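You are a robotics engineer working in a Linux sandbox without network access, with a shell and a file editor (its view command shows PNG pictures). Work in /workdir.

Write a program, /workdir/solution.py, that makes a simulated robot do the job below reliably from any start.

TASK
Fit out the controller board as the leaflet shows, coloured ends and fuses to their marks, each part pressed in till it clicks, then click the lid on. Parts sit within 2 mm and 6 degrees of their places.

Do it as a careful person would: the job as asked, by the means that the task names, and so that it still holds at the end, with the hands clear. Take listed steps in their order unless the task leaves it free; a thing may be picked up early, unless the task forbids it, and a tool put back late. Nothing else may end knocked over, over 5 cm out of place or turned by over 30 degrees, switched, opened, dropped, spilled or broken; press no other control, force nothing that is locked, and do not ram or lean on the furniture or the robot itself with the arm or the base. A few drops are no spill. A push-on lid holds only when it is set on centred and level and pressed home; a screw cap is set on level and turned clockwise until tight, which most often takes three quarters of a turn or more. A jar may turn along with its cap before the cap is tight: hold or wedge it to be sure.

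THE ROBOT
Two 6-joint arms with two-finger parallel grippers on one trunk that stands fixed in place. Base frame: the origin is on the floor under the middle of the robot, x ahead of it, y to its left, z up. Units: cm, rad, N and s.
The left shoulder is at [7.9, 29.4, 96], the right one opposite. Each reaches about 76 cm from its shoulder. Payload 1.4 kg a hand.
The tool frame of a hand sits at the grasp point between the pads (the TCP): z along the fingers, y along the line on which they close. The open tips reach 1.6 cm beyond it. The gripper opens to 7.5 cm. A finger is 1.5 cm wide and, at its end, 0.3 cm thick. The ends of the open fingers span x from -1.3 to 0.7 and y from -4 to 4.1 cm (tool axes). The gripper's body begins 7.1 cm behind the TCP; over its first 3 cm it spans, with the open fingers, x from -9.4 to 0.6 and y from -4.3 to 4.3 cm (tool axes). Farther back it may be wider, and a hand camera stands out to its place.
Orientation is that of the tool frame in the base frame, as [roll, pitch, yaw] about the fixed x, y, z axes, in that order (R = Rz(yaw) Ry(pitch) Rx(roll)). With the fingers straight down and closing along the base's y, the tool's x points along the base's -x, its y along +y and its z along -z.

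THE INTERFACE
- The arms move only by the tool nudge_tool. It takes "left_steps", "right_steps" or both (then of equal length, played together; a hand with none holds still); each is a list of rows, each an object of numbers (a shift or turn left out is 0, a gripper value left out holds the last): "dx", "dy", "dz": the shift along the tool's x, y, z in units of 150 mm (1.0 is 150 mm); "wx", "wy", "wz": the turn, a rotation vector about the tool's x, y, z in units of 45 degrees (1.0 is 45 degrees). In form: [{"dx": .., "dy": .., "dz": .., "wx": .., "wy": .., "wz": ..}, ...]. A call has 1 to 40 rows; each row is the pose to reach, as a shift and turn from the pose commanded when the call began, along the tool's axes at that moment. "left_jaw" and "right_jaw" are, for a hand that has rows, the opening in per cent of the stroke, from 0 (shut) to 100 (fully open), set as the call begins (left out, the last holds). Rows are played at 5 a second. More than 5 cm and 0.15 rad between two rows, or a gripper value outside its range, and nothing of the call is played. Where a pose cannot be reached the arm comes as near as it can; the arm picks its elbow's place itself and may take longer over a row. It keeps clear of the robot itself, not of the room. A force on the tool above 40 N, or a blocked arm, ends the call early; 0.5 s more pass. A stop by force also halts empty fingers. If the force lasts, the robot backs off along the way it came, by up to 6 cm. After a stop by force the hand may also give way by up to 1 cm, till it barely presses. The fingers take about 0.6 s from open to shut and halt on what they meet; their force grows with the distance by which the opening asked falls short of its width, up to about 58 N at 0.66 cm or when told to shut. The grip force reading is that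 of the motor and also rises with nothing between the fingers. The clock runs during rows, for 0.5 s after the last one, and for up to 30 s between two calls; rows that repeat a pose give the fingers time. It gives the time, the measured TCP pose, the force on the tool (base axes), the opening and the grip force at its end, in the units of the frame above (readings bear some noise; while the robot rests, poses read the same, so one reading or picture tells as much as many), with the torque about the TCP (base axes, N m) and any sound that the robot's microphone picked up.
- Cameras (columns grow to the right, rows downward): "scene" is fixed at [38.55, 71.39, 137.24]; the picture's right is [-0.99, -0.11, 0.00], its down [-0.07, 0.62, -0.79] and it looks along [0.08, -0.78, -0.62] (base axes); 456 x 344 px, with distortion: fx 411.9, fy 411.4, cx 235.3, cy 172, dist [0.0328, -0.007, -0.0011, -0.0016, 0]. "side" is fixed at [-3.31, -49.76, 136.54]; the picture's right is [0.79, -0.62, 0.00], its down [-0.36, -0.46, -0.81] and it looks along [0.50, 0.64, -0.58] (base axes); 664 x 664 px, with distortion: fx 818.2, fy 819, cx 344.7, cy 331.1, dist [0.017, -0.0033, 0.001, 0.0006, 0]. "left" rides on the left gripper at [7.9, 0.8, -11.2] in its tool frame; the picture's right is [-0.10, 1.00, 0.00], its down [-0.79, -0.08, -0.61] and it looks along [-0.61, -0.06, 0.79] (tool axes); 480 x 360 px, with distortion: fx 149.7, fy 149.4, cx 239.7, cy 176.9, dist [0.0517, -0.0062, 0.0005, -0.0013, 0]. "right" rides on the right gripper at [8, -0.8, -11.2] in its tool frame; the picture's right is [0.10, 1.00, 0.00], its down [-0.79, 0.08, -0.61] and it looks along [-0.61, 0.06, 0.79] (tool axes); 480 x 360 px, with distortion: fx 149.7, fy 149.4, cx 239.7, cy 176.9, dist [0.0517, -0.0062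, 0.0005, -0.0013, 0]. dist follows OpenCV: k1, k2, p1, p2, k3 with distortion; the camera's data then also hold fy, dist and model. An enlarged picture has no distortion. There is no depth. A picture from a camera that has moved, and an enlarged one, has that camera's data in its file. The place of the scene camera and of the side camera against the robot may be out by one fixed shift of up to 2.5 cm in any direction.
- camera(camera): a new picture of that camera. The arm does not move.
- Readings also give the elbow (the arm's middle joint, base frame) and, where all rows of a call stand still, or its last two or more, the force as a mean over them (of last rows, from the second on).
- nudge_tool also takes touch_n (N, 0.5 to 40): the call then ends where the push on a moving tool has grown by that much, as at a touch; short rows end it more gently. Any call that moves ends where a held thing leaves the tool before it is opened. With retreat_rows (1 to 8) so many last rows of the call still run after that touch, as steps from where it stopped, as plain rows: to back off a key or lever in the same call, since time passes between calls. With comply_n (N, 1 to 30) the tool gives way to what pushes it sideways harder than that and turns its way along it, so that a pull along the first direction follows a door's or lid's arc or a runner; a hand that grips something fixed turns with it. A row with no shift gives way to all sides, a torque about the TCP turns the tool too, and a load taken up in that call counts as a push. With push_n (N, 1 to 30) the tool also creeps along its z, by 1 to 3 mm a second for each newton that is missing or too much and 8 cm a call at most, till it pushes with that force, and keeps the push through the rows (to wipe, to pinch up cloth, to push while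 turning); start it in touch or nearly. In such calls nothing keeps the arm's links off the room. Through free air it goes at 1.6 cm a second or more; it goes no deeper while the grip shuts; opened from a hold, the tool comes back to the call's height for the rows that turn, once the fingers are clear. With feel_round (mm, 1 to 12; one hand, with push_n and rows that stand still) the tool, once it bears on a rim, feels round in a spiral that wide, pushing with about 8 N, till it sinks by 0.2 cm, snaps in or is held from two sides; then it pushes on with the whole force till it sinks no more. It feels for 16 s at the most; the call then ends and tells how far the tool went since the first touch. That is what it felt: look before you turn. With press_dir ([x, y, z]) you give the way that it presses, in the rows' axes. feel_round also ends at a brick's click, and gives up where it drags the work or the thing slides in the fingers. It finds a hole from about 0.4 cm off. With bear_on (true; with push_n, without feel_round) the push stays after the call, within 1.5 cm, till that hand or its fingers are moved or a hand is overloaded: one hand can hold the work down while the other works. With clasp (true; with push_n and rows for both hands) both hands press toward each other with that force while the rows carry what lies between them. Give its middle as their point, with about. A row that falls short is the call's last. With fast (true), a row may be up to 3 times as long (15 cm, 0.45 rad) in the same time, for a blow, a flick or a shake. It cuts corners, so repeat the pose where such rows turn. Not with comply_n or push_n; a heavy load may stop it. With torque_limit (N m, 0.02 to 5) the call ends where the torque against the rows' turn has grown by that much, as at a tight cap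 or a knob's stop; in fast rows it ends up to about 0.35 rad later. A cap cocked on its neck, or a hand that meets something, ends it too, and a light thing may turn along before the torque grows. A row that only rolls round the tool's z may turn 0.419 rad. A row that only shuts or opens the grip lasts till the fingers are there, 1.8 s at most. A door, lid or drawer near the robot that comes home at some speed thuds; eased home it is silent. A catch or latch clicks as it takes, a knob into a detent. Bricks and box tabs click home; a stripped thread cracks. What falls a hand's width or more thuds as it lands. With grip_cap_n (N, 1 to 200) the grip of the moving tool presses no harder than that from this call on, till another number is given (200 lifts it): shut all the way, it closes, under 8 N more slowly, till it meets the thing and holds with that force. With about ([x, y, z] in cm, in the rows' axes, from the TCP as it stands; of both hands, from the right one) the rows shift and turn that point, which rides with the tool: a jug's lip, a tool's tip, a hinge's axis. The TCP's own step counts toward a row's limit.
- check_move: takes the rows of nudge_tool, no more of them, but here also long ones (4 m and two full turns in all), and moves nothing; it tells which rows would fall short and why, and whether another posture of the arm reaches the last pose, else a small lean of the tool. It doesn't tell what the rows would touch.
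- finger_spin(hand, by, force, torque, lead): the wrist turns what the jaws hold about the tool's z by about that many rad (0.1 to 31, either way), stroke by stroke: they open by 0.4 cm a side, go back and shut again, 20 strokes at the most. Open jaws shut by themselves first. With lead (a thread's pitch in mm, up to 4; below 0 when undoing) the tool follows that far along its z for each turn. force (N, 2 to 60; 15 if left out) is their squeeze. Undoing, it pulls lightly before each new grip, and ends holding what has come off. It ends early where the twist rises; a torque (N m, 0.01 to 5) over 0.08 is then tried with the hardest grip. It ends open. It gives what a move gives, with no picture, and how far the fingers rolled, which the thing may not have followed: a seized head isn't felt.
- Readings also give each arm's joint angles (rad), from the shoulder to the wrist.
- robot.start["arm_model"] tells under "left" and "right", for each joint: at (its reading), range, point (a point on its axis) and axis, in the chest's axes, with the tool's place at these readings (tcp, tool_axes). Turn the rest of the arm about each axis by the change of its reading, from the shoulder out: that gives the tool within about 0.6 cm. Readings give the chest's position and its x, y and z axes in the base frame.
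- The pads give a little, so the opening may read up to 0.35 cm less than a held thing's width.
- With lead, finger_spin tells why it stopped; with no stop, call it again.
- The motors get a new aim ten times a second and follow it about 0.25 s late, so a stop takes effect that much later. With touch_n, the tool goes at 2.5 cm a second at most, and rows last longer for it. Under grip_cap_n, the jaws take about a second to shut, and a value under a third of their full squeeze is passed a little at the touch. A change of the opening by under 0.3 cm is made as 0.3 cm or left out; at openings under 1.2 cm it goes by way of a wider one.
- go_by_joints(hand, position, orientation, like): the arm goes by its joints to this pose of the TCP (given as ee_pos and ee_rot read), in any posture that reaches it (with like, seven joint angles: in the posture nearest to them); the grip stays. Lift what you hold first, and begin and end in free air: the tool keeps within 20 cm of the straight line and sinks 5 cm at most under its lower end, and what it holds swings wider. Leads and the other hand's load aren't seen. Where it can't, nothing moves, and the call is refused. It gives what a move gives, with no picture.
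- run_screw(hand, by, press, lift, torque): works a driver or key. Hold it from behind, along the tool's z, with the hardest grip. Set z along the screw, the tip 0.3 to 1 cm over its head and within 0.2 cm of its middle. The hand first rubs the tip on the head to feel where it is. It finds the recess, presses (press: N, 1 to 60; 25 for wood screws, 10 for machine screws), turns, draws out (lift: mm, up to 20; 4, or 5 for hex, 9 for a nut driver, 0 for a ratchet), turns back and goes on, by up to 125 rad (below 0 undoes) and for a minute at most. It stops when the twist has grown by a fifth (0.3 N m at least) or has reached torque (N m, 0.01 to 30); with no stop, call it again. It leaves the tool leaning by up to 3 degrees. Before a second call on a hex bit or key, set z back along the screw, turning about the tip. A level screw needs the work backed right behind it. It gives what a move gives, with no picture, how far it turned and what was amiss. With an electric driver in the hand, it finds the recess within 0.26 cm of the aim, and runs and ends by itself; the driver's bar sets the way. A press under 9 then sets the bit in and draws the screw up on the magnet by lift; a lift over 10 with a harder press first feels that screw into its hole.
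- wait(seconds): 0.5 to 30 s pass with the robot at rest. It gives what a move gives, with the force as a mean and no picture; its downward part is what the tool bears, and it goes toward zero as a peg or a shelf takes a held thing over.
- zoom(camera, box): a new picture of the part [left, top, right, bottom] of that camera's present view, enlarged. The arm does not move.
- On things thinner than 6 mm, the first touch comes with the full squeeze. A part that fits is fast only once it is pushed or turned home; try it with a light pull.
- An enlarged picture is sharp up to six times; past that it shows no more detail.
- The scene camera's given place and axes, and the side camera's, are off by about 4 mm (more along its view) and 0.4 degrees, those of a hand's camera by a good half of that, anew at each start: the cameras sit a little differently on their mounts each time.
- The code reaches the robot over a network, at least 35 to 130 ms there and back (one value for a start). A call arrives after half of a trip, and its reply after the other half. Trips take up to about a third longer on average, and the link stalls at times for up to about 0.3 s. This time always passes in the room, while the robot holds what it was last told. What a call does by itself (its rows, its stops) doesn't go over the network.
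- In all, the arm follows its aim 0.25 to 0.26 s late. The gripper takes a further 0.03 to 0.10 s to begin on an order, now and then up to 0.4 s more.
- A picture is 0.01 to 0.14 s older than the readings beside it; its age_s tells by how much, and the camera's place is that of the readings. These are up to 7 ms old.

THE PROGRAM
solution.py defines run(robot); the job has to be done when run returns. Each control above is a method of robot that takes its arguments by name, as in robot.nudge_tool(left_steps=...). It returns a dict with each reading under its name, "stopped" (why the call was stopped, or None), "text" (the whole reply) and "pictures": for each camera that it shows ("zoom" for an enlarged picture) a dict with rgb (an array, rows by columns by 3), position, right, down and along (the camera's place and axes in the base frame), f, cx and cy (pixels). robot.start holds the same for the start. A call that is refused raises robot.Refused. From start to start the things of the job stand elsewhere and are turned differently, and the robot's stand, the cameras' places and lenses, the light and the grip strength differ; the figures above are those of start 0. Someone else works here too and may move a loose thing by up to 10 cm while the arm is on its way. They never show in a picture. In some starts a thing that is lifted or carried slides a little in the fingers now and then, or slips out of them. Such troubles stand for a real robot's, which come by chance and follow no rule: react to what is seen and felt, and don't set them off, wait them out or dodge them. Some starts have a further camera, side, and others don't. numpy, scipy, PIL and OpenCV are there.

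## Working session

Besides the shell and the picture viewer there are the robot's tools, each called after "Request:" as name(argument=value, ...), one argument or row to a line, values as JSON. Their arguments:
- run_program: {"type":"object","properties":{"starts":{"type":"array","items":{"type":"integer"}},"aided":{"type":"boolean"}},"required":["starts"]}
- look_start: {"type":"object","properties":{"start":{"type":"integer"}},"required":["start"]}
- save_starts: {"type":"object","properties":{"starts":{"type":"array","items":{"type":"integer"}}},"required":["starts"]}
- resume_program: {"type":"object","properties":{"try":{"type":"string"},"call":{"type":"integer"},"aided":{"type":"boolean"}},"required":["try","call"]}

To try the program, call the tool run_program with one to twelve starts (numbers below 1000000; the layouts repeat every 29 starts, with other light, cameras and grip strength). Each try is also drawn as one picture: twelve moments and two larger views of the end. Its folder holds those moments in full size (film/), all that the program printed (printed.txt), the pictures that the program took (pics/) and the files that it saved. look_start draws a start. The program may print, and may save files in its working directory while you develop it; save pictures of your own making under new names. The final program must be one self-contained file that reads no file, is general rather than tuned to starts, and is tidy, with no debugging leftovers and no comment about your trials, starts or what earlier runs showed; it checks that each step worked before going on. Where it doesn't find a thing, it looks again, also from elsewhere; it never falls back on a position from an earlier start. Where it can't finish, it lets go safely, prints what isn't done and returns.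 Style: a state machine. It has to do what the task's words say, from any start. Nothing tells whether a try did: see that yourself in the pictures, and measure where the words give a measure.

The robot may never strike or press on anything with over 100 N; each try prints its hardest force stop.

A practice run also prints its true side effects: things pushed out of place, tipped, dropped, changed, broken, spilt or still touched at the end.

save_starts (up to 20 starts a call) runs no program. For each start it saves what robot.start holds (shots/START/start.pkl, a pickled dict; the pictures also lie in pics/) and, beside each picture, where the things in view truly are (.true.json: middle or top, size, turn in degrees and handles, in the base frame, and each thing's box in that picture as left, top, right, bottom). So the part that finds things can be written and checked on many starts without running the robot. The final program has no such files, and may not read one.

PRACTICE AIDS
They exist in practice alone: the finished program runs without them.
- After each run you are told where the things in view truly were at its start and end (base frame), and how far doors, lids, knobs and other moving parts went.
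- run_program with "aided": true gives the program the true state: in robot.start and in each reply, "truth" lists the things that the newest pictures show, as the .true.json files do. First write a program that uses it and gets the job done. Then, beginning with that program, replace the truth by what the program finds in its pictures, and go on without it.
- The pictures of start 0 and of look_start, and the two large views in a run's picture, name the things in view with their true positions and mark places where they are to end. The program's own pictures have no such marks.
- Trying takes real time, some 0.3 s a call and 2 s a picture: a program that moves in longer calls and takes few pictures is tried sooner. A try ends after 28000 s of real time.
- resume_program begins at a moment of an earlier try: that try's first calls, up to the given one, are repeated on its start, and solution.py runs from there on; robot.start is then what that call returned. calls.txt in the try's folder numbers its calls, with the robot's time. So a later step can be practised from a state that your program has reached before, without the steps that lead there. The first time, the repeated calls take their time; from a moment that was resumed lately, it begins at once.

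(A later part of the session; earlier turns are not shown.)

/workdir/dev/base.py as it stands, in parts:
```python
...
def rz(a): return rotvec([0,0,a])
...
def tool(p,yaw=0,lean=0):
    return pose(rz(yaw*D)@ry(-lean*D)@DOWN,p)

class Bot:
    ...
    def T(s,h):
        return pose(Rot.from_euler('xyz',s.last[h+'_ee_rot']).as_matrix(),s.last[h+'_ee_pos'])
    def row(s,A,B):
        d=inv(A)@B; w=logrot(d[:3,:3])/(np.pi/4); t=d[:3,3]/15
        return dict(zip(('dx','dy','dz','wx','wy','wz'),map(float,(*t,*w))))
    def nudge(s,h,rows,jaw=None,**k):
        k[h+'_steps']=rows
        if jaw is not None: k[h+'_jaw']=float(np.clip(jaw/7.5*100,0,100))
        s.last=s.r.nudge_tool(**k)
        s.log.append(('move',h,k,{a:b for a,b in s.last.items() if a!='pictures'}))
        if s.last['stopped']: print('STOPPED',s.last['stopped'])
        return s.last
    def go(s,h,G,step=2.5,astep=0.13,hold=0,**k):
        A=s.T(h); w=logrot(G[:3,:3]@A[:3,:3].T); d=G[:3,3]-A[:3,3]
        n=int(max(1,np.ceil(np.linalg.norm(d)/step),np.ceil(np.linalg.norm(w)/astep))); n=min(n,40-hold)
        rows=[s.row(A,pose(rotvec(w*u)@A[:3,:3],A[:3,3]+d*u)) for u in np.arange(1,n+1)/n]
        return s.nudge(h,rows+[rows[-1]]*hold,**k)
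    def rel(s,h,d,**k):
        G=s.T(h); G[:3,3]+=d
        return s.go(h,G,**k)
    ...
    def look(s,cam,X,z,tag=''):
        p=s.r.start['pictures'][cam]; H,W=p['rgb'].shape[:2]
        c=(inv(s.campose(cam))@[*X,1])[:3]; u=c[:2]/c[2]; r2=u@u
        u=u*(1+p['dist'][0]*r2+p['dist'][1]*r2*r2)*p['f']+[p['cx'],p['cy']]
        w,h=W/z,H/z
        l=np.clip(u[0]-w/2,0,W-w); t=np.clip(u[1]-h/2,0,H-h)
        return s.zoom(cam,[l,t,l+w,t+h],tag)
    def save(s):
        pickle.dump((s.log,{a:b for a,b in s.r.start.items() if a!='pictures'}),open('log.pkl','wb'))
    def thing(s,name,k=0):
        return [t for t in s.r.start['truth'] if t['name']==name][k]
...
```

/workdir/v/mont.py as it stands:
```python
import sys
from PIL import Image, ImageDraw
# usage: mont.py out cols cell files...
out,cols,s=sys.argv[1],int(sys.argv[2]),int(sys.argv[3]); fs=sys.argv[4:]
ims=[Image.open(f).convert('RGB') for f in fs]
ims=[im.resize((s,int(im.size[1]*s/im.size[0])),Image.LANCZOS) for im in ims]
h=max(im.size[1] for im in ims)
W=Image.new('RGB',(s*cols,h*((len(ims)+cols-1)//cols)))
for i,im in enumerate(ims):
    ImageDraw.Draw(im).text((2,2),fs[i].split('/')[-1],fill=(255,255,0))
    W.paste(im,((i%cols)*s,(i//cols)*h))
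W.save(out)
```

View /workdir/v/a.png

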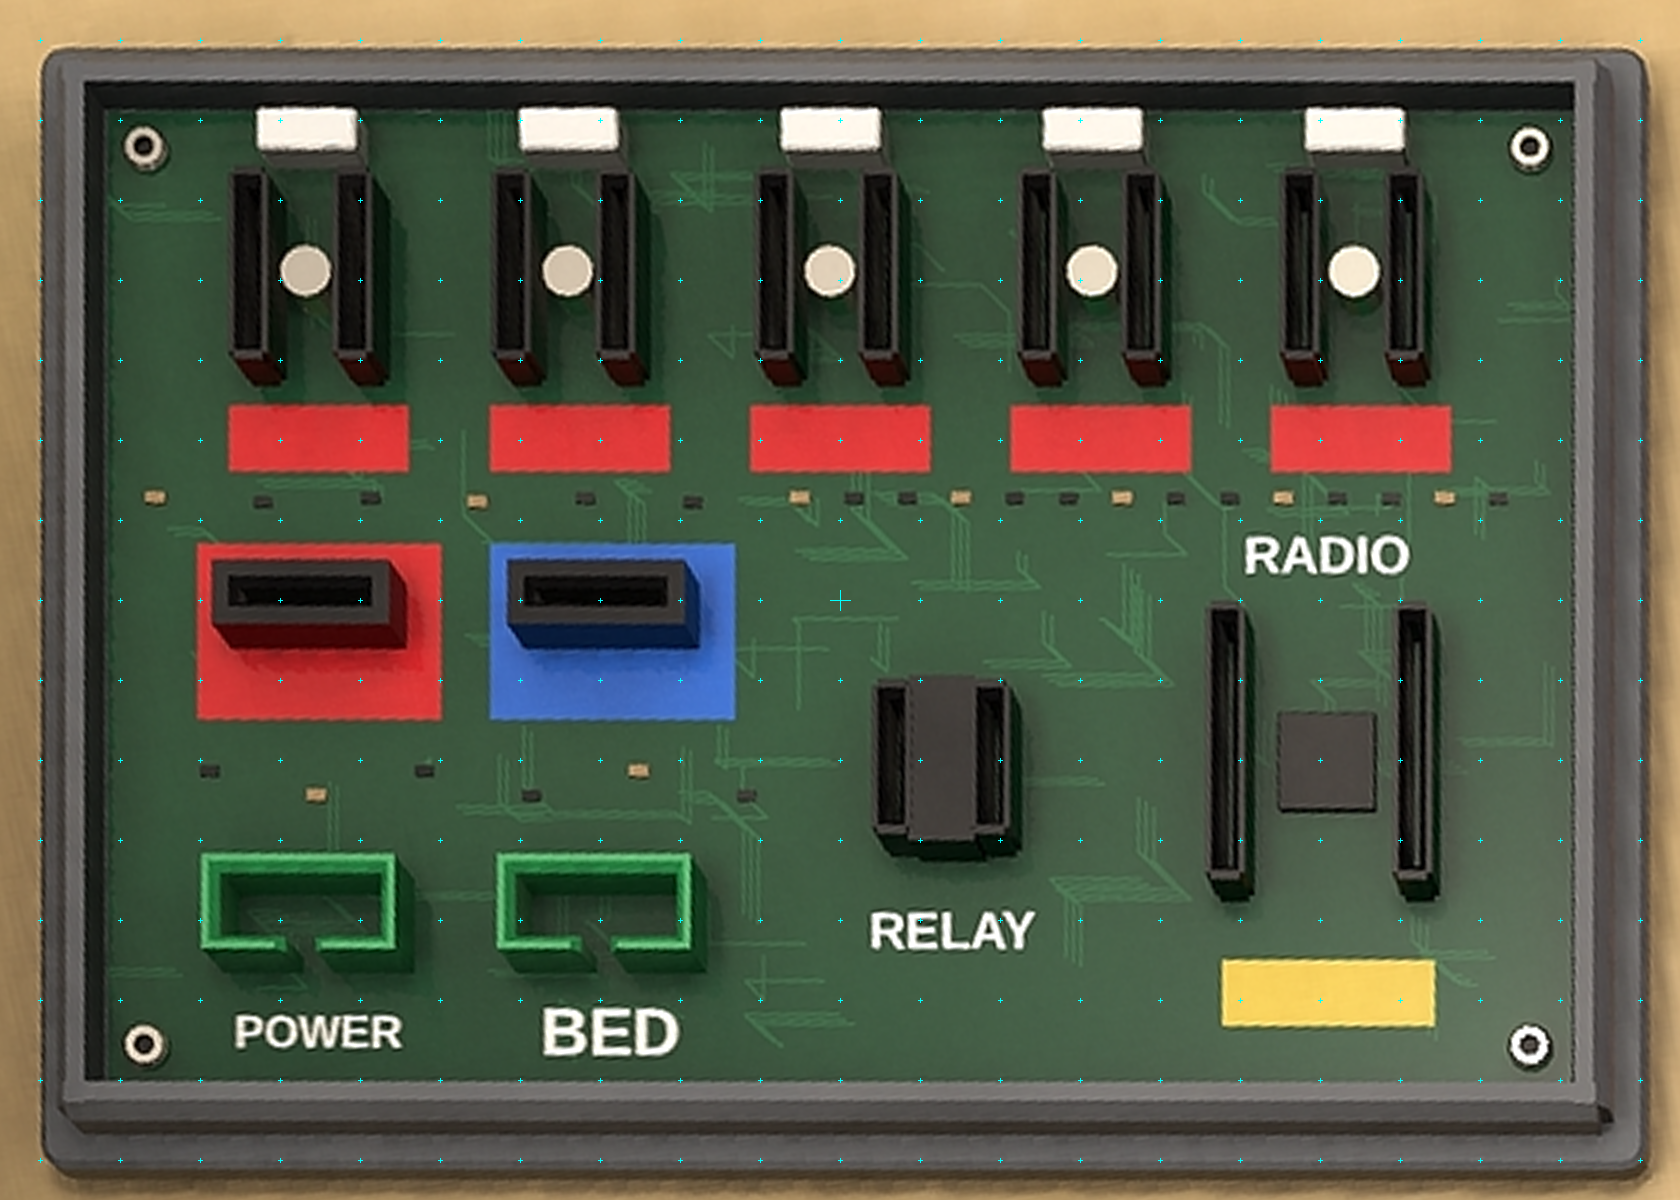

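```bash
cd /workdir; cat > dev/e2.py <<'E'
def run(robot):
    b=Bot(robot); t0=time.time(); rng=np.random.default_rng(int(robot.start['left_ee_pos'][0]*100))
    B=b.thing('controller board'); c=np.array(B['centre']); R=rz(B['yaw']*D)
    def ok(h,G):
        t=robot.check_move(**{h+'_steps':[b.row(b.T(h),G)]})['text']
        return 'short' not in t
    b.go('right',tool([25,-40,97])); b.go('left',tool([30,20,92]))
    n=0
    while n<26:
        G=tool(c+[rng.uniform(-6,8),rng.uniform(-8,3),rng.uniform(5,14)],rng.uniform(-110,70),rng.uniform(-10,30))
        if (G@[7.9,0,-11.2,1])[2]<86 or not ok('left',G): continue
        b.go('left',G); b.look('left',c,1.6,'board'); n+=1
    b.go('left',tool(c+[0,0,8],0,10)); b.look('left',c,2,'board')
    for ax in range(3):
        for d in (0.2,0.3,1,-0.2,-0.3,-1):
            b.rel('left',np.eye(3)[ax]*d); b.look('left',c,2,'board')
    b.go('left',tool([22,38,97]))
    for name in('motor driver','terminal block','plug-in relay','radio module','red blade fuse'):
        X=np.array(b.thing(name,0)['centre'])
        for yaw,lean,fw in((0,40,1),(90,35,1),(45,35,3),(130,10,2),(-40,10,2)):
            G=tool(X+[0,0,5.5]+rz(yaw*D)@[fw,0,0],yaw,lean)
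            if yaw<0: G[2,3]+=1.5
            if not ok('right',G): continue
            b.go('right',G)
            b.look('right',X,6,name)
    b.go('right',tool([30,-8,92],0,0)); 
    b.go('left',tool([30,8,92],0,0))
    for w in (7.5,3,1,0):
        for h in('left','right'):
            b.nudge(h,[{}]*3,jaw=w); b.look(h,(b.T(h)@[0,0,0,1])[:3],3 if w>5 else 6,'fingers')
    b.look('left',b.T('right')[:3,3],4,'other'); b.look('right',b.T('left')[:3,3],4,'other')
    b.look('left',b.T('right')[:3,3]+[0,0,8],1.3,'other')
    for h in('left','right'):
        for cam in('scene','side'): b.look(cam,b.T(h)[:3,3]+[0,0,5],3,'other')
    b.save(); print(time.time()-t0)
E
cat dev/base.py dev/e2.py > solution.py
```

```text
(no output)
```

Request:
run_program(
  starts=[26,3,6],
  aided=true,
)

```text
start 26: the program ran to its end; ended at 207 s after 222 calls; force stops 0; side effects: none; picture: runs/005_start26/film.png
truly, at the start (base frame, cm): controller board middle [41.6, 11.0, 75.0], turned -161.0 degrees; motor driver middle [51.5, -5.7, 75.6], turned -93.0 degrees; motor driver middle [51.3, -10.7, 75.6], turned -93.0 degrees; motor driver middle [51.0, -15.7, 75.6], turned -93.0 degrees; motor driver middle [46.7, -5.5, 75.6], turned -93.0 degrees; motor driver middle [46.5, -10.5, 75.6], turned -93.0 degrees; red blade fuse middle [32.5, -4.8, 75.4], turned -93.0 degrees; blue blade fuse middle [32.3, -9.8, 75.4], turned -93.0 degrees; terminal block middle [41.4, -5.2, 75.4], turned -93.0 degrees; terminal block middle [41.2, -10.2, 75.4], turned -93.0 degrees; plug-in relay middle [45.5, -15.4, 75.8], turned -93.0 degrees; radio module middle [35.4, -14.9, 75.3], turned -93.0 degrees; fan lid middle [40.9, -26.2, 77.5], turned -3.0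 degrees; antistatic tray middle [41.4, -17.9, 74.6], turned -93.0 degrees; purple t-shirt middle [35.8, 35.9, 77.9], its own corners (two of the hem, then the upper outer ends) [[39.0, 40.0, 74.5], [36.5, 35.1, 74.5], [24.6, 34.8, 74.5], [31.9, 38.4, 74.5]], the middle of its top edge [33.4, 36.7, 81.3], 16% lying open; laundry basket middle [35.8, 37.0, 77.5], turned -90.0 degrees
truly, at the end (base frame, cm): controller board middle [41.6, 11.0, 75.0], turned -161.0 degrees; motor driver middle [51.5, -5.7, 75.6], turned -93.0 degrees; motor driver middle [51.3, -10.7, 75.6], turned -93.0 degrees; motor driver middle [51.0, -15.7, 75.6], turned -93.0 degrees; motor driver middle [46.7, -5.5, 75.6], turned -93.0 degrees; motor driver middle [46.5, -10.5, 75.6], turned -93.0 degrees; red blade fuse middle [32.5, -4.8, 75.4], turned -93.0 degrees; blue blade fuse middle [32.3, -9.8, 75.4], turned -93.0 degrees; terminal block middle [41.4, -5.2, 75.4], turned -93.0 degrees; terminal block middle [41.2, -10.2, 75.4], turned -93.0 degrees; plug-in relay middle [45.5, -15.4, 75.8], turned -93.0 degrees; radio module middle [35.4, -14.9, 75.3], turned -93.0 degrees; fan lid middle [40.9, -26.2, 77.5], turned -3.0 degrees; antistatic tray middle [41.4, -17.9, 74.6], turned -93.0 degrees; purple t-shirt middle [35.8, 35.9, 77.9], its own corners (two of the hem, then the upper outer ends) [[39.0, 40.0, 74.5], [36.5, 35.1, 74.5], [24.6, 34.8, 74.5], [31.9, 38.4, 74.5]], the middle of its top edge [33.4, 36.7, 81.3], 16% lying open; laundry basket middle [35.8, 37.0, 77.5], turned -90.0 degrees
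144.27834296226501

start 3: the program ran to its end; ended at 195 s after 220 calls; force stops 0; side effects: none; picture: runs/005_start3/film.png
truly, at the start (base frame, cm): controller board middle [45.7, 10.8, 75.0], turned -87.0 degrees; motor driver middle [52.8, -4.7, 75.6], turned -88.0 degrees; motor driver middle [53.0, -9.7, 75.6], turned -88.0 degrees; motor driver middle [53.2, -14.7, 75.6], turned -88.0 degrees; motor driver middle [48.0, -4.9, 75.6], turned -88.0 degrees; motor driver middle [48.2, -9.9, 75.6], turned -88.0 degrees; red blade fuse middle [33.8, -5.5, 75.4], turned -88.0 degrees; blue blade fuse middle [34.0, -10.5, 75.4], turned -88.0 degrees; terminal block middle [42.7, -5.1, 75.4], turned -88.0 degrees; terminal block middle [42.9, -10.1, 75.4], turned -88.0 degrees; plug-in relay middle [47.7, -14.9, 75.8], turned -88.0 degrees; radio module middle [37.6, -15.3, 75.3], turned -88.0 degrees; fan lid middle [44.2, -26.0, 77.5], turned 2.0 degrees; antistatic tray middle [43.8, -17.8, 74.6], turned -88.0 degrees; purple t-shirt middle [35.8, 35.9, 77.9], its own corners (two of the hem, then the upper outer ends) [[39.0, 40.0, 74.5], [36.5, 35.1, 74.5], [24.6, 34.8, 74.5], [31.9, 38.4, 74.5]], the middle of its top edge [33.4, 36.7, 81.3], 16% lying open; laundry basket middle [35.8, 37.0, 77.5], turned -90.0 degrees
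truly, at the end (base frame, cm): controller board middle [45.7, 10.8, 75.0], turned -87.0 degrees; motor driver middle [52.8, -4.7, 75.6], turned -88.0 degrees; motor driver middle [53.0, -9.7, 75.6], turned -88.0 degrees; motor driver middle [53.2, -14.7, 75.6], turned -88.0 degrees; motor driver middle [48.0, -4.9, 75.6], turned -88.0 degrees; motor driver middle [48.2, -9.9, 75.6], turned -88.0 degrees; red blade fuse middle [33.8, -5.5, 75.4], turned -88.0 degrees; blue blade fuse middle [34.0, -10.5, 75.4], turned -88.0 degrees; terminal block middle [42.7, -5.1, 75.4], turned -88.0 degrees; terminal block middle [42.9, -10.1, 75.4], turned -88.0 degrees; plug-in relay middle [47.7, -14.9, 75.8], turned -88.0 degrees; radio module middle [37.6, -15.3, 75.3], turned -88.0 degrees; fan lid middle [44.2, -26.0, 77.5], turned 2.0 degrees; antistatic tray middle [43.8, -17.8, 74.6], turned -88.0 degrees; purple t-shirt middle [35.8, 35.9, 77.9], its own corners (two of the hem, then the upper outer ends) [[39.0, 40.0, 74.5], [36.5, 35.1, 74.5], [24.6, 34.8, 74.5], [31.9, 38.4, 74.5]], the middle of its top edge [33.4, 36.7, 81.3], 16% lying open; laundry basket middle [35.8, 37.0, 77.5], turned -90.0 degrees
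138.08229565620422

start 6: the program ran to its end; ended at 195 s after 218 calls; force stops 0; side effects: none; picture: runs/005_start6/film.png
truly, at the start (base frame, cm): controller board middle [45.6, 15.8, 75.0], turned -90.0 degrees; motor driver middle [50.4, -0.9, 75.6], turned -92.0 degrees; motor driver middle [50.2, -5.9, 75.6], turned -92.0 degrees; motor driver middle [49.9, -10.9, 75.6], turned -92.0 degrees; motor driver middle [45.6, -0.7, 75.6], turned -92.0 degrees; motor driver middle [45.4, -5.7, 75.6], turned -92.0 degrees; red blade fuse middle [31.4, -0.1, 75.4], turned -92.0 degrees; blue blade fuse middle [31.2, -5.1, 75.4], turned -92.0 degrees; terminal block middle [40.3, -0.4, 75.4], turned -92.0 degrees; terminal block middle [40.1, -5.4, 75.4], turned -92.0 degrees; plug-in relay middle [44.4, -10.6, 75.8], turned -92.0 degrees; radio module middle [34.3, -10.2, 75.3], turned -92.0 degrees; fan lid middle [40.0, -21.4, 77.5], turned -2.0 degrees; antistatic tray middle [40.3, -13.2, 74.6], turned -92.0 degrees; purple t-shirt middle [35.8, 40.9, 77.9], its own corners (two of the hem, then the upper outer ends) [[39.0, 45.0, 74.5], [36.5, 40.1, 74.5], [24.6, 39.8, 74.5], [31.9, 43.4, 74.5]], the middle of its top edge [33.4, 41.7, 81.3], 16% lying open; laundry basket middle [35.8, 42.0, 77.5], turned -90.0 degrees
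truly, at the end (base frame, cm): controller board middle [45.6, 15.8, 75.0], turned -90.0 degrees; motor driver middle [50.4, -0.9, 75.6], turned -92.0 degrees; motor driver middle [50.2, -5.9, 75.6], turned -92.0 degrees; motor driver middle [49.9, -10.9, 75.6], turned -92.0 degrees; motor driver middle [45.6, -0.7, 75.6], turned -92.0 degrees; motor driver middle [45.4, -5.7, 75.6], turned -92.0 degrees; red blade fuse middle [31.4, -0.1, 75.4], turned -92.0 degrees; blue blade fuse middle [31.2, -5.1, 75.4], turned -92.0 degrees; terminal block middle [40.3, -0.4, 75.4], turned -92.0 degrees; terminal block middle [40.1, -5.4, 75.4], turned -92.0 degrees; plug-in relay middle [44.4, -10.6, 75.8], turned -92.0 degrees; radio module middle [34.3, -10.2, 75.3], turned -92.0 degrees; fan lid middle [40.0, -21.4, 77.5], turned -2.0 degrees; antistatic tray middle [40.3, -13.2, 74.6], turned -92.0 degrees; purple t-shirt middle [35.8, 40.9, 77.9], its own corners (two of the hem, then the upper outer ends) [[39.0, 45.0, 74.5], [36.5, 40.1, 74.5], [24.6, 39.8, 74.5], [31.9, 43.4, 74.5]], the middle of its top edge [33.4, 41.7, 81.3], 16% lying open; laundry basket middle [35.8, 42.0, 77.5], turned -90.0 degrees
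137.84850907325745
```

```bash
cd /workdir; python3 v/mont.py v/c.png 4 480 $(ls runs/005_start26/pics/*.png | tail -15) $(ls runs/005_start6/pics/*.png | tail -1)
```

```text
(no output)
```

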